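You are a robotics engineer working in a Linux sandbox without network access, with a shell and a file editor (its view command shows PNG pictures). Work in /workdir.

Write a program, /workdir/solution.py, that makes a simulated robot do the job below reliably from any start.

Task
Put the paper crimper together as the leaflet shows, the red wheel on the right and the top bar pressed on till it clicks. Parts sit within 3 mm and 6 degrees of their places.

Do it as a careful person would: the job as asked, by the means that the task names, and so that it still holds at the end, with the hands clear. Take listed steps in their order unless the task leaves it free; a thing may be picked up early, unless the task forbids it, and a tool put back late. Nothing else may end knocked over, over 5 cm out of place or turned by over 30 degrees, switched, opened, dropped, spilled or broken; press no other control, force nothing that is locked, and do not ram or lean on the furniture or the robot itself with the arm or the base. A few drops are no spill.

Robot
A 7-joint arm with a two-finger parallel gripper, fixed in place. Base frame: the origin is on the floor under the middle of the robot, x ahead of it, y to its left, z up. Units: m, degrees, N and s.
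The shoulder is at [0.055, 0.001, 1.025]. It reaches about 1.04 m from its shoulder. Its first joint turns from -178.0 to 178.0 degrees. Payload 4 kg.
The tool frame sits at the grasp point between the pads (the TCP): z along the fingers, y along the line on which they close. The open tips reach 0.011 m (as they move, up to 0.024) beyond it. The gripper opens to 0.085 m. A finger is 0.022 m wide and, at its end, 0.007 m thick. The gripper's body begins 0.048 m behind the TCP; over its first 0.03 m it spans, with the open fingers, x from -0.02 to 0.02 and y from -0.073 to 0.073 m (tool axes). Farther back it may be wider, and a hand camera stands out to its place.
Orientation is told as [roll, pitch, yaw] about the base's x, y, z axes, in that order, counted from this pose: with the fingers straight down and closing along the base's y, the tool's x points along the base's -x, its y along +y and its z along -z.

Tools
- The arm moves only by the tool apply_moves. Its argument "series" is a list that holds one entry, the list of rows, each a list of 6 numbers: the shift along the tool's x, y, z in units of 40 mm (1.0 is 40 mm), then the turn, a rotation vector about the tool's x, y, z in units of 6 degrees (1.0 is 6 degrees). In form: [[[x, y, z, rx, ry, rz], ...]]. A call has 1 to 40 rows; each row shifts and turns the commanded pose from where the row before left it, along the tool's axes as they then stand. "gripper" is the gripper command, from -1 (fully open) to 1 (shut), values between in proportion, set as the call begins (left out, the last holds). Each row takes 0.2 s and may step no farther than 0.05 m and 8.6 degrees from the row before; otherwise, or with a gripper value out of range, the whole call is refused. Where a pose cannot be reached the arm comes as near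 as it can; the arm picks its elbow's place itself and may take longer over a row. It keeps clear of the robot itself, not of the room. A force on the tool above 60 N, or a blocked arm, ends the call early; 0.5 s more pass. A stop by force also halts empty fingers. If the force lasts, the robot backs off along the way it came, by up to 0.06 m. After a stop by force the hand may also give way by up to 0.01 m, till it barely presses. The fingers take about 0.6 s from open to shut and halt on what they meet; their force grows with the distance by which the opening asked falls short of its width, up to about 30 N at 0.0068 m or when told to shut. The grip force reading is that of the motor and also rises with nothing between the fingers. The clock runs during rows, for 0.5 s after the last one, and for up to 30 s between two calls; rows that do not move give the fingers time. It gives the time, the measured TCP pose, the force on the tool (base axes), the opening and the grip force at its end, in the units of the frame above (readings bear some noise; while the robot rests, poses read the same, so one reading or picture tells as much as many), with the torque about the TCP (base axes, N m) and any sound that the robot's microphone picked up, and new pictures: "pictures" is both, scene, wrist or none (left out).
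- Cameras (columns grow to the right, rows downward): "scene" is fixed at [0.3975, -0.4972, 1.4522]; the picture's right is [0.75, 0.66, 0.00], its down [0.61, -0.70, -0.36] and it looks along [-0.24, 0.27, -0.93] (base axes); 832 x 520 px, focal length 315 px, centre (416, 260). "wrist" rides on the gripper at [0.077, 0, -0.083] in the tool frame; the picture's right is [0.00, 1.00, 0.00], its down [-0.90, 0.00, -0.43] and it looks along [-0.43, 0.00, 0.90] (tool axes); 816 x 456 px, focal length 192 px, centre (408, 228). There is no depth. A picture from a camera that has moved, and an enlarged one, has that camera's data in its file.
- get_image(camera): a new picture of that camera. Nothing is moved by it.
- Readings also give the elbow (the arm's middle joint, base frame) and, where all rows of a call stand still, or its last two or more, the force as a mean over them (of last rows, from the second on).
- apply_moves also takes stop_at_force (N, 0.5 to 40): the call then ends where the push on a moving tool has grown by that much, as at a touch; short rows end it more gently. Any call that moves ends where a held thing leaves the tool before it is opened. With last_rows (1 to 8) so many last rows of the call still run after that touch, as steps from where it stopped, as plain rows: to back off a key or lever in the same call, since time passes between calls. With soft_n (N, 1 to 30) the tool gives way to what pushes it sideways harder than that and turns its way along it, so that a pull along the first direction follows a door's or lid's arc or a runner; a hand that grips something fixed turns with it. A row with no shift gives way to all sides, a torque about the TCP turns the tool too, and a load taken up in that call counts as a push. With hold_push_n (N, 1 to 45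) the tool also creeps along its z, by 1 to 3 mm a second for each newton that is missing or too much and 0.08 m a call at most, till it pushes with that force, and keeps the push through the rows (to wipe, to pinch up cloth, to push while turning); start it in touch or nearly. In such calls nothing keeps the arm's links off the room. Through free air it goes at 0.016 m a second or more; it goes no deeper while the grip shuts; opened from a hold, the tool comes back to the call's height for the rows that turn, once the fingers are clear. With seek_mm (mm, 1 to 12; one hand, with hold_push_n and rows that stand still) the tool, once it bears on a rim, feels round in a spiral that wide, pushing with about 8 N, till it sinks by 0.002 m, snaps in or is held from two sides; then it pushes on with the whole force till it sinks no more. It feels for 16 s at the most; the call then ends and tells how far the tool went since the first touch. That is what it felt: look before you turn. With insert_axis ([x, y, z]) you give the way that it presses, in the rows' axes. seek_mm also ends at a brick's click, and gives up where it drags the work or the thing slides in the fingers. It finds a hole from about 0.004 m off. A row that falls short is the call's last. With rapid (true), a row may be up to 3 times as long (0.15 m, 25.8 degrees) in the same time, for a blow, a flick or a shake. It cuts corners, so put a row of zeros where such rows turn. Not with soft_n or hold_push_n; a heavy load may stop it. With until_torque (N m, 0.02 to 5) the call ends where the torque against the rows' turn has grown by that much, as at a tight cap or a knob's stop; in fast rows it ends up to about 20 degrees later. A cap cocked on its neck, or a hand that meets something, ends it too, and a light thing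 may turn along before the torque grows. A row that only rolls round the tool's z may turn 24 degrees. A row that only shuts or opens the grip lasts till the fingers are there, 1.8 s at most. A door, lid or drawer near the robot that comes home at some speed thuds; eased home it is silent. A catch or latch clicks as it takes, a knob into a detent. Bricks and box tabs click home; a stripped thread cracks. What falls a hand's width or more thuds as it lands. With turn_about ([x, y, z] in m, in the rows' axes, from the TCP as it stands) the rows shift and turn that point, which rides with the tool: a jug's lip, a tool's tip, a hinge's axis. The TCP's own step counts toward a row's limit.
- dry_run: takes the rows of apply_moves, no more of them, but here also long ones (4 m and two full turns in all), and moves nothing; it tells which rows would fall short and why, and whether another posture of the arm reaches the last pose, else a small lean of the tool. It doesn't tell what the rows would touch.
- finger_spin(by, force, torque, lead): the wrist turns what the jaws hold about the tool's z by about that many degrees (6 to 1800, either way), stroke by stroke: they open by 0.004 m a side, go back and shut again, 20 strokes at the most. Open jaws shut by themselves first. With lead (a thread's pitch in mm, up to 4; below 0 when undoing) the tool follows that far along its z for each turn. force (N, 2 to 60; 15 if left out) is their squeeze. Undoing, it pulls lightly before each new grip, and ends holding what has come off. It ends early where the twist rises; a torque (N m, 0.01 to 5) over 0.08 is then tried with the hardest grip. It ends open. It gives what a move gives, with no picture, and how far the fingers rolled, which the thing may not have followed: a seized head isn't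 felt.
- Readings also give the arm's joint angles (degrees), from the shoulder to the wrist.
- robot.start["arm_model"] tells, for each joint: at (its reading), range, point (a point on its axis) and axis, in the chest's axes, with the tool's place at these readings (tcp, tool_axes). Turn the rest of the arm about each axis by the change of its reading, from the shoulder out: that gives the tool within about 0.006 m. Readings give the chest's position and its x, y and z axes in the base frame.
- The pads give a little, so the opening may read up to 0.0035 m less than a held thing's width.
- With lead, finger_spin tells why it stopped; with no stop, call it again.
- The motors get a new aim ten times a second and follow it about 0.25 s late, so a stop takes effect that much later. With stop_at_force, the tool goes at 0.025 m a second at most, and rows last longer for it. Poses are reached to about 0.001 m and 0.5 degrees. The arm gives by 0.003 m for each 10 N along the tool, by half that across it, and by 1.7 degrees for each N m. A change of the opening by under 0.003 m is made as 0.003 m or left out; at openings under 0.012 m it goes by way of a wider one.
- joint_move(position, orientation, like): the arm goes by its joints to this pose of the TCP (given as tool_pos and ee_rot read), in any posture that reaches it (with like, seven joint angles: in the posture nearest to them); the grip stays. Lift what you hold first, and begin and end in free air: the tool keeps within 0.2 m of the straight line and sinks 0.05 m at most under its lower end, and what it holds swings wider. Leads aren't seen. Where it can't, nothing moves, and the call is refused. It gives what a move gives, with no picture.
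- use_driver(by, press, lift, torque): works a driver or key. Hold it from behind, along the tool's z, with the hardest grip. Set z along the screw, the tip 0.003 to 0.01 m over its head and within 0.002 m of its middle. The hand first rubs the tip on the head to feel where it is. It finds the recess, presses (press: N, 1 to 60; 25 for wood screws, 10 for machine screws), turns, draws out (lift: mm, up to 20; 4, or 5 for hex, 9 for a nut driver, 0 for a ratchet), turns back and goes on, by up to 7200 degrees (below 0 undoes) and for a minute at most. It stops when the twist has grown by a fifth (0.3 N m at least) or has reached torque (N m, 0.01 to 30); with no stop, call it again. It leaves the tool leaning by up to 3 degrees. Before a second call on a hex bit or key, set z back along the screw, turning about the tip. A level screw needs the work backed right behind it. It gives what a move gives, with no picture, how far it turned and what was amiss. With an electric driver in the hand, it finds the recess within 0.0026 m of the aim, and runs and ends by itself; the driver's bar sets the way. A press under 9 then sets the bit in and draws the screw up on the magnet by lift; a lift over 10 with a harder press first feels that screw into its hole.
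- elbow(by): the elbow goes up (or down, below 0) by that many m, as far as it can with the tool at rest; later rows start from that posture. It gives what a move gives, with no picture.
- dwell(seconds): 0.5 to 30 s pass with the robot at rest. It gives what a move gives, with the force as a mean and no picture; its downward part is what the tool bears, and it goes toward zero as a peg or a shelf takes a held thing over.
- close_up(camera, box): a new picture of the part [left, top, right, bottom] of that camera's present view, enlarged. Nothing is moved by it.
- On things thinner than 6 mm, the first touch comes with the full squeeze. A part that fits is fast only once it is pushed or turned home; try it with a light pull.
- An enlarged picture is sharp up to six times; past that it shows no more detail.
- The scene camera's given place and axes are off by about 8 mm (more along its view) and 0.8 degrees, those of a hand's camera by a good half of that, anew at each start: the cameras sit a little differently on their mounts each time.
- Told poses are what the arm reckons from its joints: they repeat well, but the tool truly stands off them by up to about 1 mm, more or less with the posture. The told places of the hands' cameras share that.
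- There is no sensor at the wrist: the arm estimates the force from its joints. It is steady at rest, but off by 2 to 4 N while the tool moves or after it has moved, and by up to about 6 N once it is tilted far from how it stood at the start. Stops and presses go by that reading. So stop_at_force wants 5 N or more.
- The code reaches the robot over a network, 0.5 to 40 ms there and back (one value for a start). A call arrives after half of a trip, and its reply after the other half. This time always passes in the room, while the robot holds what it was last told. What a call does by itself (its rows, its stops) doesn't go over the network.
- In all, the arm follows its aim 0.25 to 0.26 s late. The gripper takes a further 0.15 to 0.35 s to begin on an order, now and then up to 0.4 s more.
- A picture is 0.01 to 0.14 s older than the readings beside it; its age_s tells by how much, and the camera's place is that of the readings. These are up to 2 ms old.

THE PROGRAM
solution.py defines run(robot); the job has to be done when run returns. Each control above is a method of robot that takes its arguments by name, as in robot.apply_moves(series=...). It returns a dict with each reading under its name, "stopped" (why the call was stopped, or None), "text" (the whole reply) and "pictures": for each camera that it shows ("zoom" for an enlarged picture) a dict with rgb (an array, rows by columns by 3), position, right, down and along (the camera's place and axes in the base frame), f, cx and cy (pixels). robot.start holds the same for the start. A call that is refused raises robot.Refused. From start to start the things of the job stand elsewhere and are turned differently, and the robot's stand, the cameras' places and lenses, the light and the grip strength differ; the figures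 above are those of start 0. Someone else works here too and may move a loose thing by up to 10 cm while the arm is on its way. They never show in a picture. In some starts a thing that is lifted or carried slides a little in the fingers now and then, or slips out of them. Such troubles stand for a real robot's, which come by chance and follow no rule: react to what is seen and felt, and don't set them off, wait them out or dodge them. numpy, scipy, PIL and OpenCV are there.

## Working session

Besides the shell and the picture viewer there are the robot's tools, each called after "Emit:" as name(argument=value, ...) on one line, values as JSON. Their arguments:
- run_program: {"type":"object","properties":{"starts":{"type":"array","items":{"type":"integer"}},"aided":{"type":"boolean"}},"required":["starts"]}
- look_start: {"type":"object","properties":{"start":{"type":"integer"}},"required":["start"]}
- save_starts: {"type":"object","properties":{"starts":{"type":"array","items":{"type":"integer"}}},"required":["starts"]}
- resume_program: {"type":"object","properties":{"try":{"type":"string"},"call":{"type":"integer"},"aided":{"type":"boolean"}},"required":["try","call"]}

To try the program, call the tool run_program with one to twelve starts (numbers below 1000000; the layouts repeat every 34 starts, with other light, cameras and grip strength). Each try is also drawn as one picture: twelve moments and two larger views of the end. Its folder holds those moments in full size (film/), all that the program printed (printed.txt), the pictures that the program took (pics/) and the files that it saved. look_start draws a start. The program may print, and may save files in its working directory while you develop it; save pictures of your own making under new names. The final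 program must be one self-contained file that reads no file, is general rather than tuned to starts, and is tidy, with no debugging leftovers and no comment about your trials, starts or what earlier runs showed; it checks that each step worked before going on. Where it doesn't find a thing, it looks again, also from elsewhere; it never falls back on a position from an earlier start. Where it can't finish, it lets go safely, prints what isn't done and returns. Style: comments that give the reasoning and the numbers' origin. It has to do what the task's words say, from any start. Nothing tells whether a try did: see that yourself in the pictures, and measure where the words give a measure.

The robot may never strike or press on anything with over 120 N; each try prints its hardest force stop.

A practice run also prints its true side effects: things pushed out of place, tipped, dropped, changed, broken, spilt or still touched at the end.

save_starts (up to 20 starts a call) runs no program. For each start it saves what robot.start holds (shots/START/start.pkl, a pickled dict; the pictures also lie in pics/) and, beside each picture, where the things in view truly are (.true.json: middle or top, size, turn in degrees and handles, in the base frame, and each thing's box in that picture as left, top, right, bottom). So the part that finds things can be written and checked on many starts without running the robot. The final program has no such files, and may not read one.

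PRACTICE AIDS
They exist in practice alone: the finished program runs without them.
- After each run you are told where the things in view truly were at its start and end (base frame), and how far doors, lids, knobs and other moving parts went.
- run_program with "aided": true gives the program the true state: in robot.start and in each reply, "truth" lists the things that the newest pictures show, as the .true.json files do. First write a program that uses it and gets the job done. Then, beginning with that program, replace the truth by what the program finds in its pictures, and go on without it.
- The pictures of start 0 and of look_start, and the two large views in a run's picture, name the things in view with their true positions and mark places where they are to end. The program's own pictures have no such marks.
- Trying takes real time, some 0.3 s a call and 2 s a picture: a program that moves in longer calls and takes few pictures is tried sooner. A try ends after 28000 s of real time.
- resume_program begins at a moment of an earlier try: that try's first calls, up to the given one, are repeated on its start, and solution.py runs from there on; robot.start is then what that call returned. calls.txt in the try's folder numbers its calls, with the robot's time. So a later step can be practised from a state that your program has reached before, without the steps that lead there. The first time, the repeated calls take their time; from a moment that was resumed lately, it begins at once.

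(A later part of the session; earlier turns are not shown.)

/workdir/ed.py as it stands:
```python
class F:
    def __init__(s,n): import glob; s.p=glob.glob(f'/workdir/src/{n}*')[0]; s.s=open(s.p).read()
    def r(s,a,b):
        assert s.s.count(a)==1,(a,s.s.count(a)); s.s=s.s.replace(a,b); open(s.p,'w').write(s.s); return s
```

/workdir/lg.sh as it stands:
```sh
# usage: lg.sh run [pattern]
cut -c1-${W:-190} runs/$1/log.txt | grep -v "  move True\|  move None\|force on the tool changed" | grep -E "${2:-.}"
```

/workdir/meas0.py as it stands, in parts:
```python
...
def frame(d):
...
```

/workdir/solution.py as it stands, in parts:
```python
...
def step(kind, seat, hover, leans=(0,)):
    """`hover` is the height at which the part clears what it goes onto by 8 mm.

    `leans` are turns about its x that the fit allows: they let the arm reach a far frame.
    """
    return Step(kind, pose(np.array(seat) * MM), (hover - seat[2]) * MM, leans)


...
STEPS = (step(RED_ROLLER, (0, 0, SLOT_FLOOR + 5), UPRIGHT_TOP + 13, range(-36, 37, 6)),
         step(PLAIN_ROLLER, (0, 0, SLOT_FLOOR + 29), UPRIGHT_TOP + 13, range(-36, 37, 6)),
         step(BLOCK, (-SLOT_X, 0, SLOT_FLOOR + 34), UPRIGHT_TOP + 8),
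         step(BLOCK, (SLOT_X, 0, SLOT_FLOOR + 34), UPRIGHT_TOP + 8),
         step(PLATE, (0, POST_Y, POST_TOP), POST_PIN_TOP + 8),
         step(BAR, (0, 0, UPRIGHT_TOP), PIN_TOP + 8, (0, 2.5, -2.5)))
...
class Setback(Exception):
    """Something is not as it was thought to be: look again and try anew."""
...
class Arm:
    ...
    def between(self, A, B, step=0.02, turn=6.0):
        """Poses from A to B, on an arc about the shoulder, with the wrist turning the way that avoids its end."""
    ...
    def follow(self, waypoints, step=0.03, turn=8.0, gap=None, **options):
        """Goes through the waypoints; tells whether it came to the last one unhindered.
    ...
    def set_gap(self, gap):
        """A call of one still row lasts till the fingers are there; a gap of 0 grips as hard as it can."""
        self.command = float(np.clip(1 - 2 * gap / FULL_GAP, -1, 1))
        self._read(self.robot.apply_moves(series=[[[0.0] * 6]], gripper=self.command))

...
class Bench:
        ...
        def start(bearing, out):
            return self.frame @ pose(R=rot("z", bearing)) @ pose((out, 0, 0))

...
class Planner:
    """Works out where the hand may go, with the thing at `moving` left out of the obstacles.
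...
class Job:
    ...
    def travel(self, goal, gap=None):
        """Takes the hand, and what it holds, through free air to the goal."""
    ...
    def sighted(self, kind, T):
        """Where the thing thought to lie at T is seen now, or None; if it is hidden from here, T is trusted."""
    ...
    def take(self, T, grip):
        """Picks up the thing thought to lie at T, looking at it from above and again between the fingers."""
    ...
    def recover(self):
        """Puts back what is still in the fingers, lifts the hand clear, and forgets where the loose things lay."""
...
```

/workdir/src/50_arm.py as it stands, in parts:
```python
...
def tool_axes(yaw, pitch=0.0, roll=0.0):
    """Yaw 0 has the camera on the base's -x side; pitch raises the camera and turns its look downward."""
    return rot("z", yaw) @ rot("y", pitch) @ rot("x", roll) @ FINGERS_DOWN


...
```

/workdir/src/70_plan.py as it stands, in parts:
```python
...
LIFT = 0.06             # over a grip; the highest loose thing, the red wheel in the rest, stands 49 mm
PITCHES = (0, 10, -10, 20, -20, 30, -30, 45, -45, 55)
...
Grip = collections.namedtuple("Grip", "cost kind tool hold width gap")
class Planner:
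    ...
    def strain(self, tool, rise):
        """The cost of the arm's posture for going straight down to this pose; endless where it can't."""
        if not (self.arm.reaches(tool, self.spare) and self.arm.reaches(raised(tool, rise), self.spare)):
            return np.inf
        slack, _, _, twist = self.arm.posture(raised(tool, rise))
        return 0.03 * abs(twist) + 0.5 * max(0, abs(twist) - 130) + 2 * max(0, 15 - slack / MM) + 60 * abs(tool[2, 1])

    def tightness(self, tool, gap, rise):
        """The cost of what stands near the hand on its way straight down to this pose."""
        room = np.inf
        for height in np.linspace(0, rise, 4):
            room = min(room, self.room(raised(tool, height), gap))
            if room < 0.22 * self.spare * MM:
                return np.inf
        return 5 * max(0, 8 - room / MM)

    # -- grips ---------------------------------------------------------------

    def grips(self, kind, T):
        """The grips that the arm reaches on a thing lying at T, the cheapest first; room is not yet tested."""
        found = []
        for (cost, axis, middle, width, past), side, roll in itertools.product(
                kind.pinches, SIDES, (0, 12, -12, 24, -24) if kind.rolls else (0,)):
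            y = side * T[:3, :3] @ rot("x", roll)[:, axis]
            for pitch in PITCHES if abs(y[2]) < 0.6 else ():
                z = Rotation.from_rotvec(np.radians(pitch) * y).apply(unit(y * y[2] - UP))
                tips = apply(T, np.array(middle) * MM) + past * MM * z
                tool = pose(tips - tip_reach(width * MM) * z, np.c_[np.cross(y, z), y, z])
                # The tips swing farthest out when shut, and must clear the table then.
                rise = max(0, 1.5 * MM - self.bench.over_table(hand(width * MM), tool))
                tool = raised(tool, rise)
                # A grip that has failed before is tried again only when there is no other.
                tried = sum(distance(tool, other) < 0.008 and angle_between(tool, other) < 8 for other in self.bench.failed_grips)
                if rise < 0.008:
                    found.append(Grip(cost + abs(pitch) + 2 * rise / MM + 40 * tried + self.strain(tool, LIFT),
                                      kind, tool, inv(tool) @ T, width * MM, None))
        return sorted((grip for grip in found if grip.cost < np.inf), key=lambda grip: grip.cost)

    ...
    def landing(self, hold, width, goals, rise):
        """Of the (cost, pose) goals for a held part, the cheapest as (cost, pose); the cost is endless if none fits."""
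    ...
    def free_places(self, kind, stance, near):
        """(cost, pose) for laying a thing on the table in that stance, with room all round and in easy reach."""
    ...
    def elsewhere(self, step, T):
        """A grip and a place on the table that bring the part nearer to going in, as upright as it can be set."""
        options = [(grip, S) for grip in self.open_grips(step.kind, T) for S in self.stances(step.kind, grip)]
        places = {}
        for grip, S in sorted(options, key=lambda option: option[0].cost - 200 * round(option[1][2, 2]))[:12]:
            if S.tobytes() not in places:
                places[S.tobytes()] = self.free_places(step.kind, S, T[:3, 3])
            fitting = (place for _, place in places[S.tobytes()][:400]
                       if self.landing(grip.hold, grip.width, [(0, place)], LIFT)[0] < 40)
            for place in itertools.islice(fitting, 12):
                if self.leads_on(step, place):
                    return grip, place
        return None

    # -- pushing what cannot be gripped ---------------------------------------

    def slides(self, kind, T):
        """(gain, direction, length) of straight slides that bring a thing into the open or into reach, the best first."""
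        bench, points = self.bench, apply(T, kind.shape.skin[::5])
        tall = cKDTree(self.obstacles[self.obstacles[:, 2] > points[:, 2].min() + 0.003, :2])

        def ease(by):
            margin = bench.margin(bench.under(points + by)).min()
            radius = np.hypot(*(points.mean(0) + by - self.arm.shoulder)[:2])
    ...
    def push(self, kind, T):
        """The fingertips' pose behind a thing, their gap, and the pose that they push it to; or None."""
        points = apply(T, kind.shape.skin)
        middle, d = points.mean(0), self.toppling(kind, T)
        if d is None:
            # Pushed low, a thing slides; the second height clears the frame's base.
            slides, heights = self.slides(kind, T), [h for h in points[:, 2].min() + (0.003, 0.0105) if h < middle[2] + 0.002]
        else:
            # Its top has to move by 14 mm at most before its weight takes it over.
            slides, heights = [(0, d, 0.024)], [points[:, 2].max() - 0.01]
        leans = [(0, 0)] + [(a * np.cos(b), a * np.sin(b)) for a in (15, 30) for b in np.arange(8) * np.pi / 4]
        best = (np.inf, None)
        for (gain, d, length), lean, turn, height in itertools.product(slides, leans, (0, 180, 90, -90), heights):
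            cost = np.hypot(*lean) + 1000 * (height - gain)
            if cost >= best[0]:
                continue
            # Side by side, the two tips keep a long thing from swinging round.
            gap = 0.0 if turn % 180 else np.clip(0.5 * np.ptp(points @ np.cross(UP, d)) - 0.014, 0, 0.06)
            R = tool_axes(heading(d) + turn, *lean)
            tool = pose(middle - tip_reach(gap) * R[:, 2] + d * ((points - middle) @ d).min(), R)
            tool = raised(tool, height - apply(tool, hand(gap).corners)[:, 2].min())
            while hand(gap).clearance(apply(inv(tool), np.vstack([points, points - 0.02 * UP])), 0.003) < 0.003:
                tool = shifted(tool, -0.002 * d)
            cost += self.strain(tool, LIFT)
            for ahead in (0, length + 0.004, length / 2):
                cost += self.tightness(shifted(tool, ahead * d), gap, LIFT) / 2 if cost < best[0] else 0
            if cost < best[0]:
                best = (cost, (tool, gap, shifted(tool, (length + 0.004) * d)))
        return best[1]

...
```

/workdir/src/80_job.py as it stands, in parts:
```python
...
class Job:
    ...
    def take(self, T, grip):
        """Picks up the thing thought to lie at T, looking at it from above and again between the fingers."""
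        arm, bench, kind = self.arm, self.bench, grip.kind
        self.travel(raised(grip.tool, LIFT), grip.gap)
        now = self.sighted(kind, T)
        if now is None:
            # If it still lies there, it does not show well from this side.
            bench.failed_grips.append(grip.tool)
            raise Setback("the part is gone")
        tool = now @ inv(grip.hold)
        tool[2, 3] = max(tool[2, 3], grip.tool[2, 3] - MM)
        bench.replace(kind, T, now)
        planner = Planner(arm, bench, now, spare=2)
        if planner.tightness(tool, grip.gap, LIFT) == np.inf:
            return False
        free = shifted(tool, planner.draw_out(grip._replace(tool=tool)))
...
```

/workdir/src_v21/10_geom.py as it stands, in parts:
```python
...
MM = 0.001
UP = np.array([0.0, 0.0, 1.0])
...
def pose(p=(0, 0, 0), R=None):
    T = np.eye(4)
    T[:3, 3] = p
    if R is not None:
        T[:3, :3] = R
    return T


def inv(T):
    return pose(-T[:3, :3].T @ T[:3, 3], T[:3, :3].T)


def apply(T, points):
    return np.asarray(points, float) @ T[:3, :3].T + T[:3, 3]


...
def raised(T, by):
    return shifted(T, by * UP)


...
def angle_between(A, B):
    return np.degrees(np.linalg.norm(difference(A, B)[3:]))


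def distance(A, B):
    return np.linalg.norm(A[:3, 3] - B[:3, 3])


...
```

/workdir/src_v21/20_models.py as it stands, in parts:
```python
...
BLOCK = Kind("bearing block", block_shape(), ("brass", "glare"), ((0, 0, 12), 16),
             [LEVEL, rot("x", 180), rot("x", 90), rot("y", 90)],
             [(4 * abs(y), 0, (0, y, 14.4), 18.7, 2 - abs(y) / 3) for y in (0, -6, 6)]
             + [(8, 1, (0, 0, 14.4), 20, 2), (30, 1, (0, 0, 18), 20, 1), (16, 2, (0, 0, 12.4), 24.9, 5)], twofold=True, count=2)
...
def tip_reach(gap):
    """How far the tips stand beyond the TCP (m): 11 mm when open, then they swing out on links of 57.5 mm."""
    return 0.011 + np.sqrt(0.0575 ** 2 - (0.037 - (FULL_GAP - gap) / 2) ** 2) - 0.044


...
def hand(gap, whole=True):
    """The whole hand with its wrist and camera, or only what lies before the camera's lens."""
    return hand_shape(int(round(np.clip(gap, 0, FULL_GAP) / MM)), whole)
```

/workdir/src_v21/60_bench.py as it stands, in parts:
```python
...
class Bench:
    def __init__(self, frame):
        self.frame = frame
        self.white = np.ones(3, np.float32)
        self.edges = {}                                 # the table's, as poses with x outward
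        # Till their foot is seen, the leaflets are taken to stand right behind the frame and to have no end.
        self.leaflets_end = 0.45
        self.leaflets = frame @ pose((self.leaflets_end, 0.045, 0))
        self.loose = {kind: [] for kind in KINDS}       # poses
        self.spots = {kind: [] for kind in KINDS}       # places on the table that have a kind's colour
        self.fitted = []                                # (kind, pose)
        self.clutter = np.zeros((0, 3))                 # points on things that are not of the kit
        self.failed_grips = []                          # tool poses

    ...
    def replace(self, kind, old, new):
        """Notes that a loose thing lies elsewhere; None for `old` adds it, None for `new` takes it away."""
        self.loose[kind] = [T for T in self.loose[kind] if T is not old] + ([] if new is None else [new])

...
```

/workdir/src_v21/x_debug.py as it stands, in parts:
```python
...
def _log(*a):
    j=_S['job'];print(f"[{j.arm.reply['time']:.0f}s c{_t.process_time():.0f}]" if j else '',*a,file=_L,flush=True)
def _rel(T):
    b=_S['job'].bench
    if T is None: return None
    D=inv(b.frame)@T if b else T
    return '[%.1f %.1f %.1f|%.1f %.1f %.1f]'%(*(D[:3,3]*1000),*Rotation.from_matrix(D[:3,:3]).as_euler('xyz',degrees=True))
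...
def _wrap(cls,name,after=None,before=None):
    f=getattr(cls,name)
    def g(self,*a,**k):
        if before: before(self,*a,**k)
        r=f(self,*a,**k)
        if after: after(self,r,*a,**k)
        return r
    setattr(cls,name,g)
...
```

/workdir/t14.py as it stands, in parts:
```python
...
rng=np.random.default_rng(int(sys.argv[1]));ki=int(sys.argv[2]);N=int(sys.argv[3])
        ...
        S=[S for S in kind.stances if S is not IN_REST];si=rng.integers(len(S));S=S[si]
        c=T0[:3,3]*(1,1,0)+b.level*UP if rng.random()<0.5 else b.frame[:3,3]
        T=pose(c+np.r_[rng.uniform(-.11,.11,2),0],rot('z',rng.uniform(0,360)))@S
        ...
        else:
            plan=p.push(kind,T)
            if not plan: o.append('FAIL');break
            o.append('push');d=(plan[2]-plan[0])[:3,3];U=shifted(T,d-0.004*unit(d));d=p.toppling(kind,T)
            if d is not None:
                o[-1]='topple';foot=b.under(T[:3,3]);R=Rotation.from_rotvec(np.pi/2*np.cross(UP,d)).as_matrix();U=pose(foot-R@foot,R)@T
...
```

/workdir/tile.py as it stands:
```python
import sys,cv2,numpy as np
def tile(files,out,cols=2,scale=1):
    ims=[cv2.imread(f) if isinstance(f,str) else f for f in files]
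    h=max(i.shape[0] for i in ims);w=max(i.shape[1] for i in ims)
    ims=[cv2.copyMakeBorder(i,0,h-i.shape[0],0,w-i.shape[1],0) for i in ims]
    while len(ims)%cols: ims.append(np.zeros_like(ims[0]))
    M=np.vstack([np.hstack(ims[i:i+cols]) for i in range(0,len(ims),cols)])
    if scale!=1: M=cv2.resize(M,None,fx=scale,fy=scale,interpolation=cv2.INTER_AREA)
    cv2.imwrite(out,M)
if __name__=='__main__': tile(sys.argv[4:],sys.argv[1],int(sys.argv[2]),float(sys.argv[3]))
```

```bash
cd /workdir && python - <<'E'
from ed import F
f=F('70')
f.r("itertools.islice(fitting, 12)","itertools.islice(fitting, 48)")
f.r('''    # -- pushing what cannot be gripped ---------------------------------------
''','''    def rough_grip(self, kind, T):
        """For a block in a nook: a grip across its corners, however it lies, and the tool's pose for setting it down."""
        points, best = apply(T, kind.shape.skin), (np.inf, None)
        for yaw, pitch, aside in itertools.product(range(0, 360, 15), PITCHES, (0, -0.008, 0.008)):
            R = tool_axes(yaw, pitch)
            width, low = np.ptp(points @ R[:, 1]), points[:, 2].min()
            tool = pose(points.mean(0) + aside * R[:, 0] - tip_reach(width) * R[:, 2], R)
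            tool = raised(tool, low + 0.007 - apply(tool, hand(width).corners)[:, 2].min())
            cost = abs(pitch) + 2 * abs(aside) / MM + self.tried(tool) + self.strain(tool, LIFT)
            if cost < best[0]:
                cost += self.tightness(tool, width + 5 * MM, LIFT)
                best = min(best, (cost, Grip(cost, kind, tool, inv(tool) @ T, width, width + 5 * MM)), key=lambda pair: pair[0])
        grip, stance = best[1], pose(-UP * (kind.shape.corners @ T[2, :3]).min(), T[:3, :3])
        place = grip and self.landing(grip.hold, grip.width, self.free_places(kind, stance, T[:3, 3])[:100], LIFT)[1]
        return None if place is None else (grip, place @ inv(grip.hold))

    # -- pushing what cannot be gripped ---------------------------------------
''')
f.r('''                # A grip that has failed before is tried again only when there is no other.
                tried = sum(distance(tool, other) < 0.008 and angle_between(tool, other) < 8 for other in self.bench.failed_grips)
                if rise < 0.008:
                    found.append(Grip(cost + abs(pitch) + 2 * rise / MM + 40 * tried + self.strain(tool, LIFT),
''','''                if rise < 0.008:
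                    found.append(Grip(cost + abs(pitch) + 2 * rise / MM + self.tried(tool) + self.strain(tool, LIFT),
''')
f.r('''    # -- grips ---------------------------------------------------------------
''','''    def tried(self, tool):
        """The cost of having been here before: what has failed is tried again only when there is little else."""
        return 40 * sum(distance(tool, other) < 0.008 and angle_between(tool, other) < 8 for other in self.bench.failed)

    # -- grips ---------------------------------------------------------------
''')
f.r("            cost += self.strain(tool, LIFT)\n            for ahead","            cost += self.tried(tool) + self.strain(tool, LIFT)\n            for ahead")
F('60').r("self.failed_grips = []                          # tool poses","self.failed = []                                # tool poses of grips and pushes that came to nothing")
s=open('src/80_job.py').read().replace('failed_grips','failed');open('src/80_job.py','w').write(s)
s=open('t14.py').read().replace('''            plan=p.push(kind,T)
            if not plan: o.append('FAIL');break
''','''            plan=p.push(kind,T)
            if not plan:
                o.append('rough' if kind is BLOCK and p.rough_grip(kind,T) else 'FAIL');break
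''').replace("c=T0[:3,3]*(1,1,0)+b.level*UP if rng.random()<0.5 else b.frame[:3,3]","c=T0[:3,3]*(1,1,0)+b.level*UP if rng.random()<float(sys.argv[4]) else b.frame[:3,3]")
open('t14.py','w').write(s)
E
grep -n failed_grips *.py | grep -v solution; (OMP_NUM_THREADS=1 timeout 560 python t14.py 5 3 60 0 > mc_a.txt 2>&1 &); OMP_NUM_THREADS=1 timeout 560 python t14.py 6 3 60 0 > mc_b.txt 2>&1; sleep 15; cat mc_a.txt mc_b.txt
```

```text
6 3 [-102.9 49.2 9.4|-112.6 90.0 0.0] ['rough'] [-102.9 49.2 9.4|-112.6 90.0 0.0] 7s
2 3 [4.0 -10.1 17.6|75.0 90.0 0.0] ['FAIL'] [4.0 -10.1 17.6|75.0 90.0 0.0] 4s
4 3 [71.2 38.9 9.4|33.6 90.0 0.0] ['rough'] [71.2 38.9 9.4|33.6 90.0 0.0] 4s
11 0 [6.9 -32.4 8.2|0.0 0.0 175.0] ['FAIL'] [6.9 -32.4 8.2|0.0 0.0 175.0] 4s
3 0 [98.3 0.5 0.0|0.0 0.0 -159.4] ['FAIL'] [98.3 0.5 0.0|0.0 0.0 -159.4] 4s
3 1 [-6.8 -57.5 33.1|180.0 0.0 -32.0] ['rough'] [-6.8 -57.5 33.1|180.0 0.0 -32.0] 9s
4 3 [-23.4 -26.8 17.6|21.8 90.0 0.0] ['FAIL'] [-23.4 -26.8 17.6|21.8 90.0 0.0] 3s
9 1 [40.1 -47.2 33.1|180.0 0.0 20.1] ['rough'] [40.1 -47.2 33.1|180.0 0.0 20.1] 4s
5 0 [-9.0 -31.9 8.2|0.0 0.0 -52.9] ['FAIL'] [-9.0 -31.9 8.2|0.0 0.0 -52.9] 3s
bearing block [((0, 'FAIL'), 3), ((0, 'aside in'), 2), ((0, 'in'), 7), ((0, 'push push push in'), 1), ((1, 'aside aside aside in'), 4), ((1, 'aside aside in'), 8), ((1, 'push aside aside in'), 1), ((1, 'rough'), 2), ((2, 'aside aside in'), 7), ((2, 'aside in'), 2), ((3, 'FAIL'), 2), ((3, 'aside aside in'), 14), ((3, 'aside in'), 5), ((3, 'rough'), 2)]
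11 1 [108.1 38.1 24.9|180.0 0.0 7.0] ['rough'] [108.1 38.1 24.9|180.0 0.0 7.0] 2s
11 2 [59.6 55.2 10.0|90.0 0.0 76.7] ['FAIL'] [59.6 55.2 10.0|90.0 0.0 76.7] 8s
6 0 [-4.9 31.1 8.2|0.0 0.0 174.9] ['FAIL'] [-4.9 31.1 8.2|0.0 0.0 174.9] 3s
2 2 [38.2 -40.2 18.2|90.0 0.0 22.1] ['rough'] [38.2 -40.2 18.2|90.0 0.0 22.1] 3s
11 2 [-52.5 -33.1 18.2|90.0 -0.0 3.6] ['rough'] [-52.5 -33.1 18.2|90.0 -0.0 3.6] 6s
3 1 [97.5 39.5 24.9|-180.0 0.0 -151.2] ['push', 'FAIL'] [90.5 32.4 24.9|-180.0 0.0 -151.2] 6s
6 1 [18.2 27.8 33.1|180.0 0.0 50.5] ['FAIL'] [18.2 27.8 33.1|180.0 0.0 50.5] 3s
3 0 [87.9 30.0 0.0|0.0 0.0 -141.8] ['FAIL'] [87.9 30.0 0.0|0.0 0.0 -141.8] 2s
11 2 [21.9 -27.2 18.2|90.0 0.0 77.0] ['rough'] [21.9 -27.2 18.2|90.0 0.0 77.0] 4s
6 2 [-25.2 40.0 18.2|90.0 0.0 31.0] ['FAIL'] [-25.2 40.0 18.2|90.0 0.0 31.0] 3s
3 2 [1.5 -17.4 18.2|90.0 0.0 -8.2] ['FAIL'] [1.5 -17.4 18.2|90.0 0.0 -8.2] 4s
bearing block [((0, 'FAIL'), 2), ((0, 'aside in'), 2), ((0, 'in'), 11), ((1, 'FAIL'), 1), ((1, 'aside aside aside in'), 8), ((1, 'aside aside in'), 5), ((1, 'aside in'), 1), ((1, 'push FAIL'), 1), ((1, 'push aside aside aside in'), 1), ((1, 'rough'), 1), ((2, 'FAIL'), 3), ((2, 'aside aside in'), 3), ((2, 'aside in'), 3), ((2, 'in'), 1), ((2, 'rough'), 3), ((3, 'aside aside in'), 7), ((3, 'aside in'), 6), ((3, 'push aside aside in'), 1)]
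```

```bash
cd /workdir && python - <<'E'
from ed import F
f=F('80')
f.r('''        """Moves a part that cannot go straight in from where it lies, or is in the way."""
        arm, kind, planner = self.arm, step.kind, Planner(self.arm, self.bench, T)
''','''        """Moves a part that cannot go straight in from where it lies, or is in the way."""
        kind, planner = step.kind, Planner(self.arm, self.bench, T)
''')
f.r('''        plan = planner.push(kind, T)
        if plan is None:
            raise Setback(f"there is no way to take the {kind.name}")
        behind, gap, end = plan
        self.travel(raised(behind, LIFT), gap)
        if self.sighted(kind, T) is None:
            raise Setback("the part is gone")
''','''        plan = planner.push(kind, T)
        if plan is not None:
            self.push(kind, T, *plan)
            return
        plan = planner.rough_grip(kind, T) if kind is BLOCK else None
        if plan is None:
            raise Setback(f"there is no way to take the {kind.name}")
        if self.take(T, plan[0]):
            # How it sits in the fingers is not known, so it is set down by touch and then looked for anew.
            self.held = self.held._replace(tool=plan[1])
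            self.recover()

    def push(self, kind, T, behind, gap, end):
        """Brings the fingertips down behind the thing lying at T, and pushes it along."""
        arm = self.arm
        self.travel(raised(behind, LIFT), gap)
        self.bench.failed.append(behind)
        if self.sighted(kind, T) is None:
            raise Setback("the part is gone")
''')
f.r('''        grip, T = min(plans, key=lambda plan: plan[0].cost if plan[0] else np.inf)
''','''        # Of the two blocks, the nearer one is taken unless it is a good deal harder to grip.
        grip, T = min(plans, key=lambda plan: plan[0].cost + 200 * distance(plan[1], bench.frame @ step.seat) if plan[0] else np.inf)
''')
F('60').r("# tool poses of grips and pushes that came to nothing","# tool poses of failed grips, and of past pushes")
E
cat >> src/x_debug.py <<'E'
_wrap(Planner,'rough_grip',lambda s,r,kind,T:(_log('ROUGH',r and (_rel(r[0].tool),r[0].width,_rel(r[1]))),_S['sum'].append('rough')))
E
cat > src/y_drop.py <<'E'
_DROP={'rng':None,'done':set()}
_tr=Job.travel
def _travel(self,goal,gap=None):
    b=self.bench
    if self.held and len(b.fitted) in _STEPS and len(b.fitted) not in _DROP['done'] and self.held.kind is STEPS[len(b.fitted)].kind and np.hypot(*((goal@self.held.hold)[:2,3]-(b.frame@STEPS[len(b.fitted)].seat)[:2,3]))<0.01:
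        _DROP['done'].add(len(b.fitted))
        rng=_DROP['rng']=_DROP['rng'] or np.random.default_rng(int(abs(self.robot.start['pictures']['wrist']['rgb'].astype(int).sum())))
        way=Planner(self.arm,b).way(self.arm.aim,goal,self.arm.gap,(self.held.kind.shape,self.held.hold))
        P=[self.arm.aim]
        for w in way: P+=self.arm.between(P[-1],w,0.005,2)
        near=[i for i,T in enumerate(P) if np.hypot(*(T[:2,3]-goal[:2,3]))<0.11]
        i=int(rng.choice(near));self.arm.follow(P[1:i:5]+[P[i]])
        _log('DROP',self.held.kind.name,_rel(self.arm.tool@self.held.hold));_S['sum'].append('DROP'+self.held.kind.name[:3])
        self.arm.set_gap(self.held.width+0.01);self.arm.set_gap(0)
        raise Setback('forced')
    _tr(self,goal,gap)
Job.travel=_travel
E
cat > mkd.sh <<'E'
cd /workdir; cat src/[1-8]*.py src/x_debug.py src/y_drop.py > solution.py; echo "_STEPS=($1,)" >> solution.py; python -m py_compile solution.py
E
sh mkd.sh 2,3,4,5
```

```text
(no output)
```

Emit:
run_program(starts=[0,1,2,3,4,5,6,7], aided=true)

```text
start 0: the program ran to its end; ended at 570 s after 140 calls; force stops 0; side effects: none; picture: runs/022_start0/film.png
truly, at the start (base frame, m): red-wheeled roller middle [0.525, -0.308, 0.767], turned 23.0 degrees; plain fluted roller middle [0.583, -0.338, 0.767], turned 5.0 degrees; bearing block middle [0.547, -0.467, 0.752], turned 80.0 degrees; bearing block middle [0.257, -0.597, 0.752], turned -118.0 degrees; feed plate middle [0.325, -0.504, 0.75], turned 77.0 degrees; top bar middle [0.222, -0.664, 0.746], turned -47.0 degrees; door middle [-0.404, -0.334, 0.999], turned to 0.0 degrees (shut 0.0, open 100.0)
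truly, at the end (base frame, m): red-wheeled roller middle [0.461, -0.532, 0.774], turned 135.0 degrees; plain fluted roller middle [0.469, -0.524, 0.798], turned -45.0 degrees; bearing block middle [0.508, -0.485, 0.815], turned -135.0 degrees; bearing block middle [0.309, -0.499, 0.757], turned 7.0 degrees; feed plate middle [0.323, -0.504, 0.75], turned 77.0 degrees; top bar middle [0.222, -0.664, 0.746], turned -47.0 degrees; crimper leaflet middle [0.586, -0.617, 0.88], turned -135.0 degrees
truly, parts that move: door turns from 0 (shut) to 100 (open) degrees: 0 at the start, 0 to 0 on the way, 0 at the end
Not finished: the bearing block is not to be found. Not fitted: bearing block, feed plate, top bar.
DROPbea; forced; id(beari 1.0); id(beari None) x6 []

start 1: the program ran to its end; ended at 1037 s after 388 calls; force stops 0; side effects: none; picture: runs/022_start1/film.png
truly, at the start (base frame, m): red-wheeled roller middle [0.375, 0.452, 0.767], turned 74.0 degrees; plain fluted roller middle [0.434, 0.478, 0.767], turned 56.0 degrees; bearing block middle [0.489, 0.303, 0.752], turned -149.0 degrees; bearing block middle [0.737, 0.138, 0.752], turned 34.0 degrees; feed plate middle [0.527, 0.222, 0.75], turned -30.0 degrees; top bar middle [0.723, 0.234, 0.746], turned -42.0 degrees; spindle middle [0.213, 0.532, 0.764], turned -45.0 degrees; spindle rest middle [0.217, 0.528, 0.752], turned -45.0 degrees; red end knob middle [0.101, 0.638, 0.749], turned 45.0 degrees; roller rest middle [0.403, 0.47, 0.754], turned -75.0 degrees; dispenser stand middle [0.214, 0.681, 0.772], turned -45.0 degrees; yellow washi roll middle [0.058, 0.709, 0.753], turned 45.0 degrees
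truly, at the end (base frame, m): red-wheeled roller middle [0.603, 0.319, 0.774], turned -135.0 degrees; plain fluted roller middle [0.596, 0.327, 0.798], turned 45.0 degrees; bearing block middle [0.556, 0.366, 0.815], turned 135.0 degrees; bearing block middle [0.689, 0.208, 0.752], turned 165.0 degrees; feed plate middle [0.527, 0.222, 0.75], turned -30.0 degrees; top bar middle [0.652, 0.1, 0.746], turned -45.0 degrees; crimper leaflet middle [0.702, 0.433, 0.88], turned -45.0 degrees; roller rest middle [0.402, 0.47, 0.754], turned -75.0 degrees
Not finished: stopped on the way. Not fitted: bearing block, feed plate, top bar.
aside(top b); DROPbea x2; forced x2; id(beari 1.0) x2; he part was not lifted x2; id(beari -0.0) x6; aside(beari) x11; id(beari 0.0) x2; push x3; rough; stopped on the way x3 ['thud', 'thud']

start 2: the program ran to its end; ended at 1589 s after 437 calls; force stops 0; side effects: none; picture: runs/022_start2/film.png
truly, at the start (base frame, m): red-wheeled roller middle [0.333, 0.468, 0.767], turned 98.0 degrees; plain fluted roller middle [0.377, 0.516, 0.767], turned 80.0 degrees; bearing block middle [0.464, 0.187, 0.752], turned -25.0 degrees; bearing block middle [0.402, 0.226, 0.752], turned 1.0 degrees; feed plate middle [0.575, 0.132, 0.75], turned 12.0 degrees; top bar middle [0.649, 0.226, 0.746], turned -39.0 degrees; spindle middle [0.107, 0.568, 0.764], turned -45.0 degrees; roller rest middle [0.352, 0.496, 0.754], turned -52.0 degrees; spindle rest middle [0.111, 0.564, 0.752], turned -45.0 degrees; crimper leaflet middle [0.596, 0.468, 0.88], turned -45.0 degrees; dispenser stand middle [0.108, 0.716, 0.772], turned -45.0 degrees; red end knob middle [-0.006, 0.673, 0.749], turned 45.0 degrees
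truly, at the end (base frame, m): red-wheeled roller middle [0.497, 0.355, 0.774], turned -135.0 degrees; plain fluted roller middle [0.489, 0.362, 0.798], turned -135.0 degrees; bearing block middle [0.449, 0.401, 0.815], turned -45.0 degrees; bearing block middle [0.442, 0.37, 0.761], turned -87.0 degrees; top bar middle [0.649, 0.226, 0.746], turned -39.0 degrees; crimper leaflet middle [0.596, 0.468, 0.88], turned -45.0 degrees; roller rest middle [0.352, 0.496, 0.754], turned -52.0 degrees; spindle middle [0.107, 0.568, 0.764], turned -45.0 degrees; spindle rest middle [0.111, 0.564, 0.752], turned -45.0 degrees
Not finished: the part was not lifted. Not fitted: bearing block, feed plate, top bar.
DROPbea; forced; id(beari 1.0) x15; aside(beari) x14; push x14; rough x14; he part was not lifted x14; draw x3 []

start 3: the program ran to its end; ended at 369 s after 131 calls; force stops 0; side effects: crimper block1 on the floor; picture: runs/022_start3/film.png
truly, at the start (base frame, m): red-wheeled roller middle [0.316, 0.335, 0.767], turned 136.0 degrees; plain fluted roller middle [0.322, 0.4, 0.767], turned 118.0 degrees; bearing block middle [0.453, 0.474, 0.752], turned -31.0 degrees; bearing block middle [0.646, 0.396, 0.752], turned -103.0 degrees; feed plate middle [0.63, 0.307, 0.75], turned -26.0 degrees; top bar middle [0.816, 0.395, 0.746], turned -164.0 degrees; roller rest middle [0.314, 0.369, 0.754], turned -14.0 degrees; spindle middle [0.124, 0.327, 0.764], turned 0.0 degrees; spindle rest middle [0.13, 0.327, 0.752], turned 0.0 degrees; crimper leaflet middle [0.523, 0.6, 0.88], turned 0.0 degrees
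truly, at the end (base frame, m): red-wheeled roller middle [0.551, 0.452, 0.774], turned 90.0 degrees; plain fluted roller middle [0.54, 0.452, 0.798], turned 90.0 degrees; bearing block middle [0.484, 0.452, 0.815], turned 180.0 degrees; feed plate middle [0.63, 0.307, 0.75], turned -26.0 degrees; top bar middle [0.816, 0.395, 0.746], turned -164.0 degrees; crimper leaflet middle [0.523, 0.6, 0.88], turned 0.0 degrees
Not finished: the bearing block is not to be found. Not fitted: bearing block, feed plate, top bar.
DROPbea; forced; id(beari 1.0); id(beari None) x2; aside(beari) ['thud', 'thud', 'thud']

start 4: the program ran to its end; ended at 1365 s after 369 calls; force stops 0; side effects: none; picture: runs/022_start4/film.png
truly, at the start (base frame, m): red-wheeled roller middle [0.337, 0.434, 0.767], turned 83.0 degrees; plain fluted roller middle [0.391, 0.468, 0.767], turned 65.0 degrees; bearing block middle [0.432, 0.36, 0.752], turned 51.0 degrees; bearing block middle [0.409, 0.313, 0.752], turned 136.0 degrees; feed plate middle [0.572, 0.196, 0.75], turned -38.0 degrees; top bar middle [0.67, 0.237, 0.746], turned -55.0 degrees; spindle middle [0.142, 0.603, 0.764], turned -45.0 degrees; spindle rest middle [0.146, 0.599, 0.752], turned -45.0 degrees
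truly, at the end (base frame, m): red-wheeled roller middle [0.533, 0.39, 0.774], turned 45.0 degrees; plain fluted roller middle [0.525, 0.397, 0.798], turned 45.0 degrees; bearing block middle [0.494, 0.372, 0.757], turned -116.0 degrees; bearing block middle [0.485, 0.437, 0.815], turned -45.0 degrees; feed plate middle [0.572, 0.196, 0.75], turned -38.0 degrees; top bar middle [0.67, 0.237, 0.746], turned -55.0 degrees; crimper leaflet middle [0.701, 0.426, 0.88], turned -48.0 degrees; roller rest middle [0.362, 0.456, 0.754], turned -67.0 degrees
Not finished: there is no way to take the bearing block. Not fitted: bearing block, feed plate, top bar.
slid(plain) x2; feel; DROPbea x2; forced x2; id(beari -0.0) x2; aside(beari) x14; id(beari 0.0) x11; push x11; rough x11; take the bearing block x11; id(beari None) ['thud']

start 5: the program ran to its end; ended at 2798 s after 662 calls; force stops 0; side effects: none; picture: runs/022_start5/film.png
truly, at the start (base frame, m): red-wheeled roller middle [0.44, 0.463, 0.767], turned 97.0 degrees; plain fluted roller middle [0.484, 0.51, 0.767], turned 79.0 degrees; bearing block middle [0.581, 0.458, 0.752], turned -10.0 degrees; bearing block middle [0.706, 0.231, 0.752], turned -78.0 degrees; feed plate middle [0.629, 0.262, 0.75], turned -43.0 degrees; top bar middle [0.769, 0.154, 0.746], turned -55.0 degrees; door middle [0.475, -0.475, 0.999], turned to 0.0 degrees (shut 0.0, open 100.0)
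truly, at the end (base frame, m): red-wheeled roller middle [0.674, 0.39, 0.774], turned 45.0 degrees; plain fluted roller middle [0.666, 0.397, 0.798], turned 45.0 degrees; bearing block middle [0.626, 0.437, 0.815], turned 135.0 degrees; bearing block middle [0.706, 0.357, 0.815], turned 135.0 degrees; feed plate middle [0.615, 0.339, 0.774], turned -128.0 degrees; top bar middle [0.769, 0.154, 0.746], turned -55.0 degrees; crimper leaflet middle [0.765, 0.493, 0.88], turned -47.0 degrees; roller rest middle [0.46, 0.491, 0.754], turned -52.0 degrees; spindle middle [0.284, 0.603, 0.764], turned -45.0 degrees
truly, parts that move: door turns from 0 (shut) to 100 (open) degrees: 0 at the start, 0 to 0 on the way, 0 at the end
Not finished: there is no way to take the feed plate. Not fitted: feed plate, top bar.
DROPbea x2; forced x3; id(beari 1.0); id(beari 0.0) x3; aside(beari) x10; push x20; id(beari -0.0) x6; rough x6; he part was not lifted x5; slid(beari); DROPfee; id(feed  None) x13; id(feed  0.6) x13; aside(feed ) x13; to take the feed plate x13 []

start 6: the program ran to its end; ended at 827 s after 338 calls; force stops 0; side effects: none; picture: runs/022_start6/film.png
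truly, at the start (base frame, m): red-wheeled roller middle [0.314, 0.429, 0.767], turned 102.0 degrees; plain fluted roller middle [0.355, 0.48, 0.767], turned 84.0 degrees; bearing block middle [0.47, 0.298, 0.752], turned 78.0 degrees; bearing block middle [0.45, 0.508, 0.752], turned -111.0 degrees; feed plate middle [0.548, 0.211, 0.75], turned -171.0 degrees; top bar middle [0.6, 0.339, 0.746], turned -35.0 degrees; roller rest middle [0.331, 0.458, 0.754], turned -48.0 degrees; crimper leaflet middle [0.633, 0.512, 0.88], turned -45.0 degrees
truly, at the end (base frame, m): red-wheeled roller middle [0.497, 0.425, 0.774], turned 45.0 degrees; plain fluted roller middle [0.489, 0.432, 0.798], turned 45.0 degrees; bearing block middle [0.529, 0.393, 0.815], turned -45.0 degrees; bearing block middle [0.45, 0.472, 0.815], turned -45.0 degrees; feed plate middle [0.455, 0.399, 0.788], turned -45.0 degrees; top bar middle [0.489, 0.433, 0.834], turned 135.0 degrees; crimper leaflet middle [0.634, 0.513, 0.88], turned -45.0 degrees; roller rest middle [0.332, 0.459, 0.754], turned -48.0 degrees; spindle middle [0.107, 0.639, 0.764], turned -45.0 degrees
The crimper is put together, and the top bar has clicked.
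aside(top b) x3; DROPbea x2; forced x4; id(beari 1.0); id(beari 0.0); aside(beari) x4; id(beari None); id(beari -0.0); DROPfee; id(feed  1.0); DROPtop; id(top b -1.0); push; id(top b 1.0); feel ['thud', 'snap']

start 7: the program ran to its end; ended at 529 s after 151 calls; force stops 0; side effects: none; picture: runs/022_start7/film.png
truly, at the start (base frame, m): red-wheeled roller middle [0.439, 0.472, 0.767], turned 131.0 degrees; plain fluted roller middle [0.449, 0.536, 0.767], turned 113.0 degrees; bearing block middle [0.336, 0.433, 0.752], turned -19.0 degrees; bearing block middle [0.598, 0.259, 0.752], turned 2.0 degrees; feed plate middle [0.704, 0.106, 0.75], turned -11.0 degrees; top bar middle [0.732, 0.23, 0.746], turned 146.0 degrees; spindle middle [0.248, 0.568, 0.764], turned -45.0 degrees; spindle rest middle [0.253, 0.564, 0.752], turned -45.0 degrees
truly, at the end (base frame, m): red-wheeled roller middle [0.639, 0.355, 0.774], turned 45.0 degrees; plain fluted roller middle [0.631, 0.362, 0.798], turned 45.0 degrees; bearing block middle [0.591, 0.401, 0.815], turned -45.0 degrees; bearing block middle [0.627, 0.331, 0.757], turned -169.0 degrees; feed plate middle [0.704, 0.106, 0.75], turned -11.0 degrees; top bar middle [0.732, 0.23, 0.746], turned 146.0 degrees; crimper leaflet middle [0.741, 0.47, 0.88], turned -45.0 degrees
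Not finished: the bearing block is not to be found. Not fitted: bearing block, feed plate, top bar.
slid(red-w); DROPbea; forced; id(beari 1.0) x2; id(beari -0.0); me down round the part; id(beari None) x4 []
```

```bash
cd /workdir && for s in 0 3 7; do echo == $s; W=250 sh lg.sh 022_start$s "DROP|IDENT|TAKE|SETBACK|PUSH|ROUGH|refind.*None|thud|PUT" | sed -n '/DROP/,$p' | cut -c1-170 | head -14; done
```

```text
== 0
[131s c36] DROP bearing block [48.4 -25.6 127.9|0.1 0.1 -173.6]
[134s c36] SETBACK forced
[164s c83] IDENT bearing block [-96.3 15.8 30.0|0.0 0.0 134.7] e0.70 c0.57 s1.00 [-95.9 15.7 0.4|0.0 -0.0 -144.9] ['d17', 'd18', 'd19']
[208s c124] IDENT bearing block [48.7 -25.5 30.0|0.0 0.0 134.7] None ['d20', 'd21', 'd22']
[251s c166] IDENT bearing block [-496.2 -59.7 30.0|0.0 0.0 134.7] None ['d23', 'd24', 'd25']
[251s c167] TAKE bearing block [-95.9 15.7 0.4|0.0 -0.0 -144.9] cost 76 pitch 0 w 0.0187 gap 0.025
[307s c168] PUT [-55.7 0.4 63.2|-0.0 0.0 -0.1] short 0.3
[338s c213] IDENT bearing block [48.7 -25.5 30.0|0.0 0.0 134.7] None ['d33', 'd34', 'd35']
[388s c247] IDENT bearing block [107.9 -137.3 30.0|0.0 0.0 134.7] None ['d36', 'd37', 'd38']
[432s c284] IDENT bearing block [-505.8 -58.6 30.0|0.0 0.0 134.7] None ['d39', 'd40', 'd41']
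[476s c319] IDENT bearing block [-534.6 -26.6 30.0|0.0 0.0 134.7] None ['d42', 'd43', 'd44']
== 3
[123s c35] DROP bearing block [-6.8 -13.3 128.3|-0.2 0.1 148.3]
[126s c35] SETBACK forced
[156s c45] IDENT bearing block [-86.3 22.2 30.0|-0.0 0.0 0.1] e0.83 c0.76 s0.99 [-86.6 21.9 0.9|0.0 -0.0 149.5] ['d17', 'd18', 'd19']
[180s c88] IDENT bearing block [-6.8 -13.3 30.0|-0.0 0.0 0.1] None ['d20', 'd21', 'd22']
[180s c90] TAKE bearing block [-86.6 21.9 0.9|0.0 -0.0 149.5] cost 38 pitch 10 w 0.02 gap 0.036
[234s c91] PUT [-125.0 -0.0 0.0|0.0 0.0 -90.0] short 0.4
[237s c91] TAKE bearing block [-125.0 -0.0 0.0|0.0 0.0 -90.0] cost 17 pitch 0 w 0.0187 gap 0.035
[259s c92] PUT [-56.3 -0.3 63.0|0.0 0.0 0.1] short 0.5
[290s c143] IDENT bearing block [-125.0 0.0 30.0|-0.0 0.0 0.1] None ['d34', 'd35', 'd36']
[369s c175] END ['thud', 'thud', 'thud']
== 7
[119s c34] DROP bearing block [-17.4 -28.9 109.0|-0.0 0.1 -164.4]
[121s c34] SETBACK forced
[151s c46] IDENT bearing block [-258.6 -158.2 30.0|0.0 0.0 45.0] e0.82 c0.62 s1.00 [-258.9 -158.5 -0.9|-0.0 -0.0 -153.8] ['d17', 'd18', 'd19']
[174s c86] IDENT bearing block [-16.0 -34.7 30.0|0.0 0.0 45.0] e0.65 c0.83 s0.86 [22.4 -37.0 17.9|120.1 87.7 -134.6] ['d20', 'd21', 'd22']
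[174s c86] TAKE bearing block [-258.9 -158.5 -0.9|-0.0 -0.0 -153.8] cost 15 pitch 0 w 0.0187 gap 0.035
[212s c87] refind bearing block None d24
[214s c87] SETBACK the fingers did not come down round the part
[249s c102] IDENT bearing block [-178.6 -171.4 30.0|0.0 0.0 45.0] e0.91 c0.62 s1.00 [-178.9 -171.4 -1.1|-0.0 -0.0 -156.3] ['d27', 'd28', 'd29']
[269s c141] IDENT bearing block [-16.0 -34.7 30.0|0.0 0.0 45.0] None ['d30', 'd31', 'd32']
[313s c184] IDENT bearing block [12.9 -24.4 30.0|0.0 0.0 45.0] None ['d33', 'd34', 'd35']
[313s c184] TAKE bearing block [-178.9 -171.4 -1.1|-0.0 -0.0 -156.3] cost 15 pitch 0 w 0.0187 gap 0.035
[363s c185] PUT [-55.8 0.2 63.3|0.0 -0.0 -180.0] short 0.0
[394s c229] IDENT bearing block [-16.0 -34.7 30.0|0.0 0.0 45.0] None ['d43', 'd44', 'd45']
[438s c267] IDENT bearing block [13.0 -24.0 30.0|0.0 0.0 45.0] None ['d46', 'd47', 'd48']
```

```bash
cd /workdir && python tile.py v/a.png 3 0.6 runs/022_start0/d15_stock.jpg runs/022_start0/d16_stock.jpg runs/022_start0/d37_ident.jpg runs/022_start7/d20_ident.jpg runs/022_start7/d21_ident.jpg runs/022_start7/d22_ident.jpg; grep -n thud runs/022_start3/log.txt | cut -c1-170
```

```text
58:[126s c35]   move None [-6.8 -13.3 165.2|0.1 0.2 -121.7] gap 0.0 F [-0.2, -0.2, -0.3] j [ 35  55 -23  48  19  79   6]  thud, thud, thud 
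129:[369s c175] END ['thud', 'thud', 'thud']
```

View /workdir/v/a.png

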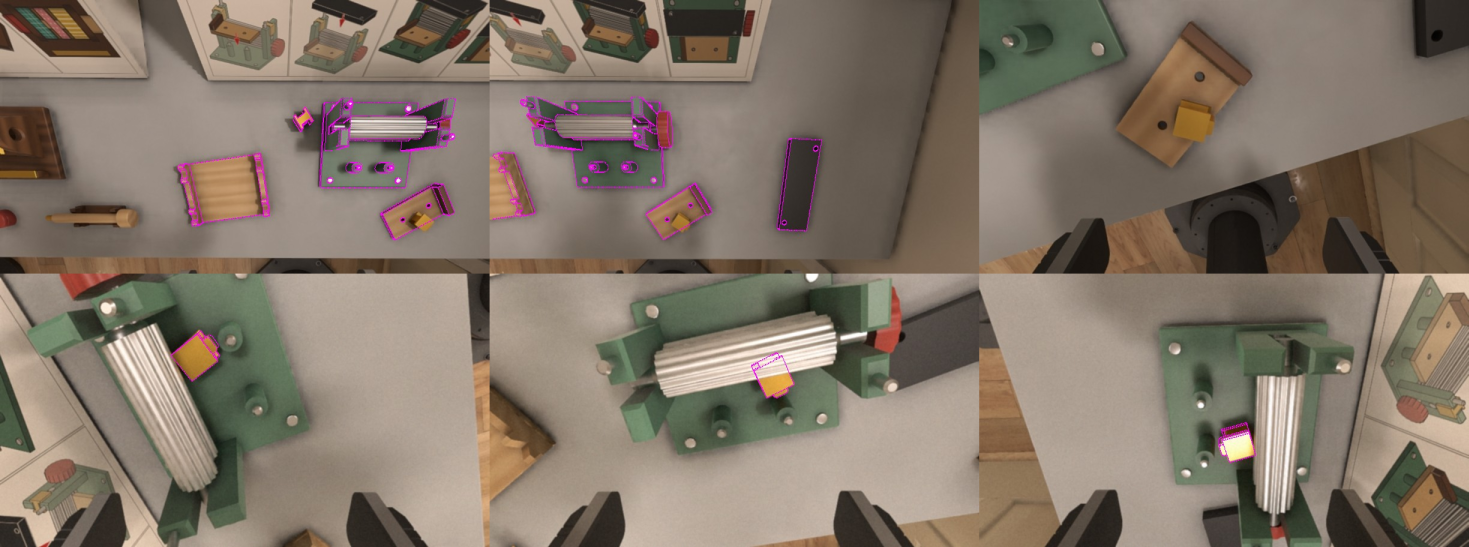

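```bash
cd /workdir && for s in 1; do echo == $s; W=250 sh lg.sh 022_start$s "DROP|IDENT|TAKE|SETBACK|PUSH|ROUGH|refind.*None|move False|PUT" | sed -n '/DROP/,$p' | sed 's/bearing block //; s/^\[[0-9]*s c[0-9]*\] //; s/\[.d[0-9][0-9].*//; s/IDENT \[[^]]*\]/ID/' | cut -c1-150 | tail -n +6 | head -52; done; echo == 2;  W=250 sh lg.sh 022_start2 | grep -v stock| sed -n '/DROP/,$p' | cut -c1-170 | head -12; grep -A8 -m1 ROUGH runs/022_start2/log.txt | grep move | cut -c1-120
```

```text
== 1
PUT [-56.2 -0.4 63.0|0.0 0.0 0.0] short 0.4
TAKE [233.2 -33.2 1.1|0.0 0.0 78.7] cost 17 pitch 0 w 0.0187 gap 0.035
  move False [233.7 -33.2 94.4|-0.2 -0.1 168.6] gap 0.0 F [1.3, 0.4, 0.0] j [ 19  66  29  37 -27  81 -58] stopped in row 5: the held thing left the to
SETBACK the part was not lifted
ID e0.76 c0.92 s1.00 [229.1 -22.1 10.3|86.8 90.0 171.5] 
TAKE [229.1 -22.1 10.3|86.8 90.0 171.5] cost 9 pitch 0 w 0.02 gap 0.036
  move False [230.9 -7.8 93.1|-0.1 0.0 -95.5] gap 0.0 F [1.5, 1.0, 0.3] j [14 70 10 24 -9 86 29] stopped in row 6: the held thing left the tool; the c
SETBACK the part was not lifted
ID e0.75 c0.88 s1.00 [194.0 -19.7 11.0|90.0 -0.0 172.8] 
TAKE [194.0 -19.7 11.0|90.0 -0.0 172.8] cost 1 pitch 0 w 0.0187 gap 0.035
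PUT [200.0 -20.0 10.0|90.0 0.0 30.0] short 1.3
TAKE [200.0 -20.0 10.0|90.0 0.0 30.0] cost 48 pitch -45 w 0.0187 gap 0.035
PUT [200.0 -20.0 0.0|0.0 0.0 60.0] short 0.9
TAKE [200.0 -20.0 0.0|0.0 0.0 60.0] cost 18 pitch 0 w 0.0187 gap 0.035
DROP [97.5 -2.1 108.1|-0.1 0.1 144.1]
SETBACK forced
ID e0.72 c0.89 s1.00 [179.5 57.2 10.5|18.6 90.0 0.0] 
PUSH ('[225.5 48.8 38.1|-180.0 -30.0 105.1]', 0.0, '[154.0 29.6 38.1|-180.0 -30.0 105.1]')
ID e0.80 c0.90 s1.00 [123.7 54.1 10.5|154.1 90.0 128.4] 
PUSH ('[168.5 41.6 30.3|-180.0 -15.0 90.1]', 0.0, '[134.5 41.5 30.3|-180.0 -15.0 90.1]')
ID e0.80 c0.89 s1.00 [96.6 50.9 10.3|143.0 90.0 134.1] 
PUSH None
ROUGH ('[110.4 48.6 31.8|180.0 0.0 -89.9]', np.float64(0.026738123035785377), '[162.3 -14.1 30.9|180.0 0.0 75.0]')
TAKE [96.6 50.9 10.3|143.0 90.0 134.1] cost 43 pitch 0 w 0.026738123035785377 gap 0.032
ID e0.82 c0.90 s1.00 [174.8 -17.4 10.0|-165.5 90.0 0.0] 
TAKE [174.8 -17.4 10.0|-165.5 90.0 0.0] cost 10 pitch 0 w 0.02 gap 0.036
PUT [175.0 -20.0 9.4|60.0 90.0 0.0] short 1.1
TAKE [175.0 -20.0 9.4|60.0 90.0 0.0] cost 59 pitch 45 w 0.02 gap 0.036
  move False [187.6 -41.3 87.9|-44.6 8.2 -141.5] gap 0.0 F [-1.9, -1.4, 0.3] j [ -1  57   8  76 -64  60  42] stopped in row 12: the held thing left th
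SETBACK stopped on the way
ID e0.81 c0.87 s0.90 [97.9 0.8 10.3|-123.2 90.0 143.4] 
TAKE [97.9 0.8 10.3|-123.2 90.0 143.4] cost 60 pitch -10 w 0.0249 gap 0.041
PUT [150.0 -0.0 9.4|60.0 90.0 0.0] short 0.6
TAKE [150.0 -0.0 9.4|60.0 90.0 0.0] cost 59 pitch 45 w 0.02 gap 0.036
  move False [162.8 -28.4 87.2|-37.8 26.4 -119.9] gap 0.0 F [-2.9, -1.4, 1.3] j [ -8  56 -11  78 -50  48  62] stopped in row 8: the held thing left th
SETBACK stopped on the way
ID e0.79 c0.77 s1.00 [113.5 -24.7 10.4|90.2 0.8 35.9] 
TAKE [113.5 -24.7 10.4|90.2 0.8 35.9] cost 51 pitch 45 w 0.0187 gap 0.035
PUT [150.0 -20.0 0.0|0.0 0.0 -150.0] short 0.5
TAKE [150.0 -20.0 0.0|0.0 0.0 -150.0] cost 17 pitch 0 w 0.0187 gap 0.035
  move False [133.8 -14.3 145.8|0.2 -0.2 -65.2] gap 0.0 F [0.5, 0.3, 1.6] j [ 27  57  21  46 -17  79  58] stopped in row 3: the held thing left the to
SETBACK stopped on the way
== 2
[122s c38] DROP bearing block [-36.5 -24.4 108.1|0.2 0.0 7.5]
[124s c38] SETBACK forced
[159s c51] IDENT bearing block [105.6 -142.0 30.0|0.0 -0.0 45.0] e0.90 c0.63 s1.00 [105.5 -141.7 -0.3|-0.0 -0.0 -160.4] ['d17', 'd18', 'd19']
[177s c93] IDENT bearing block [-36.4 -24.5 30.0|0.0 -0.0 45.0] e0.73 c0.62 s0.82 [-35.8 -29.5 7.9|-0.2 0.1 152.4] ['d20', 'd21', 'd22']
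[177s c95] TAKE bearing block [105.5 -141.7 -0.3|-0.0 -0.0 -160.4] cost 15 pitch 0 w 0.0187 gap 0.035
[211s c95] refind bearing block e0.99 c0.95 s1.00 [105.9 -141.4 0.6|-0.0 0.0 -160.9] d23
[215s c95] refind bearing block e0.99 c0.96 s1.00 [105.2 -141.1 0.9|-0.0 0.0 -160.5] d24
[222s c96] hold e0.83 c0.95 s1.00 [-56.6 0.9 108.1|-0.2 0.1 -179.8] nom e0.83 max e0.83 slid [ 0.1 -0.3  0.1] [-0.   0.   0.1] d25
[223s c96] hold e0.83 c0.94 s1.00 [-56.3 -0.0 96.6|-0.2 0.0 179.6] nom e0.83 max e0.83 slid [-0.1 -0.  -0. ] [-0.1 -0.1 -0.1] d26
[227s c96] PUT [-56.1 0.0 63.2|0.0 -0.0 180.0] short 0.2
[230s c96] seated True e0.98 c0.91 s0.77 [-56.3 0.1 63.4|0.0 -0.1 -179.8] d27
[230s c97] ASIDE bearing block [-35.8 -29.5 7.9|-0.2 0.1 152.4]
[241s c104]   move True [-27.7 -42.5 100.3|0.0 19.9 -60.2] gap 32.3 F [2.2, -2.3, 0.5] j [ 20  36 -22 107   2  24  36]  
[243s c104]   move True [-28.2 -42.6 71.9|0.0 19.9 -60.2] gap 32.3 F [1.3, -1.3, 0.2] j [ 21  39 -21 108   3  19  36]   
[245s c104]   move True [-28.8 -42.5 41.8|0.0 19.8 -60.2] gap 32.3 F [0.7, -2.0, 0.0] j [ 22  43 -20 109   4  15  36]   
[246s c105]   move None [-28.2 -42.3 42.2|0.1 19.9 -60.2] gap 19.8 F [3.1, -3.0, 0.0] j [ 22  43 -20 109   4  15  36]   
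[247s c105]   move None [-28.2 -42.3 42.2|0.1 19.9 -60.2] gap 32.3 F [1.4, -1.9, -0.8] j [ 22  43 -20 109   4  15  36]  
```

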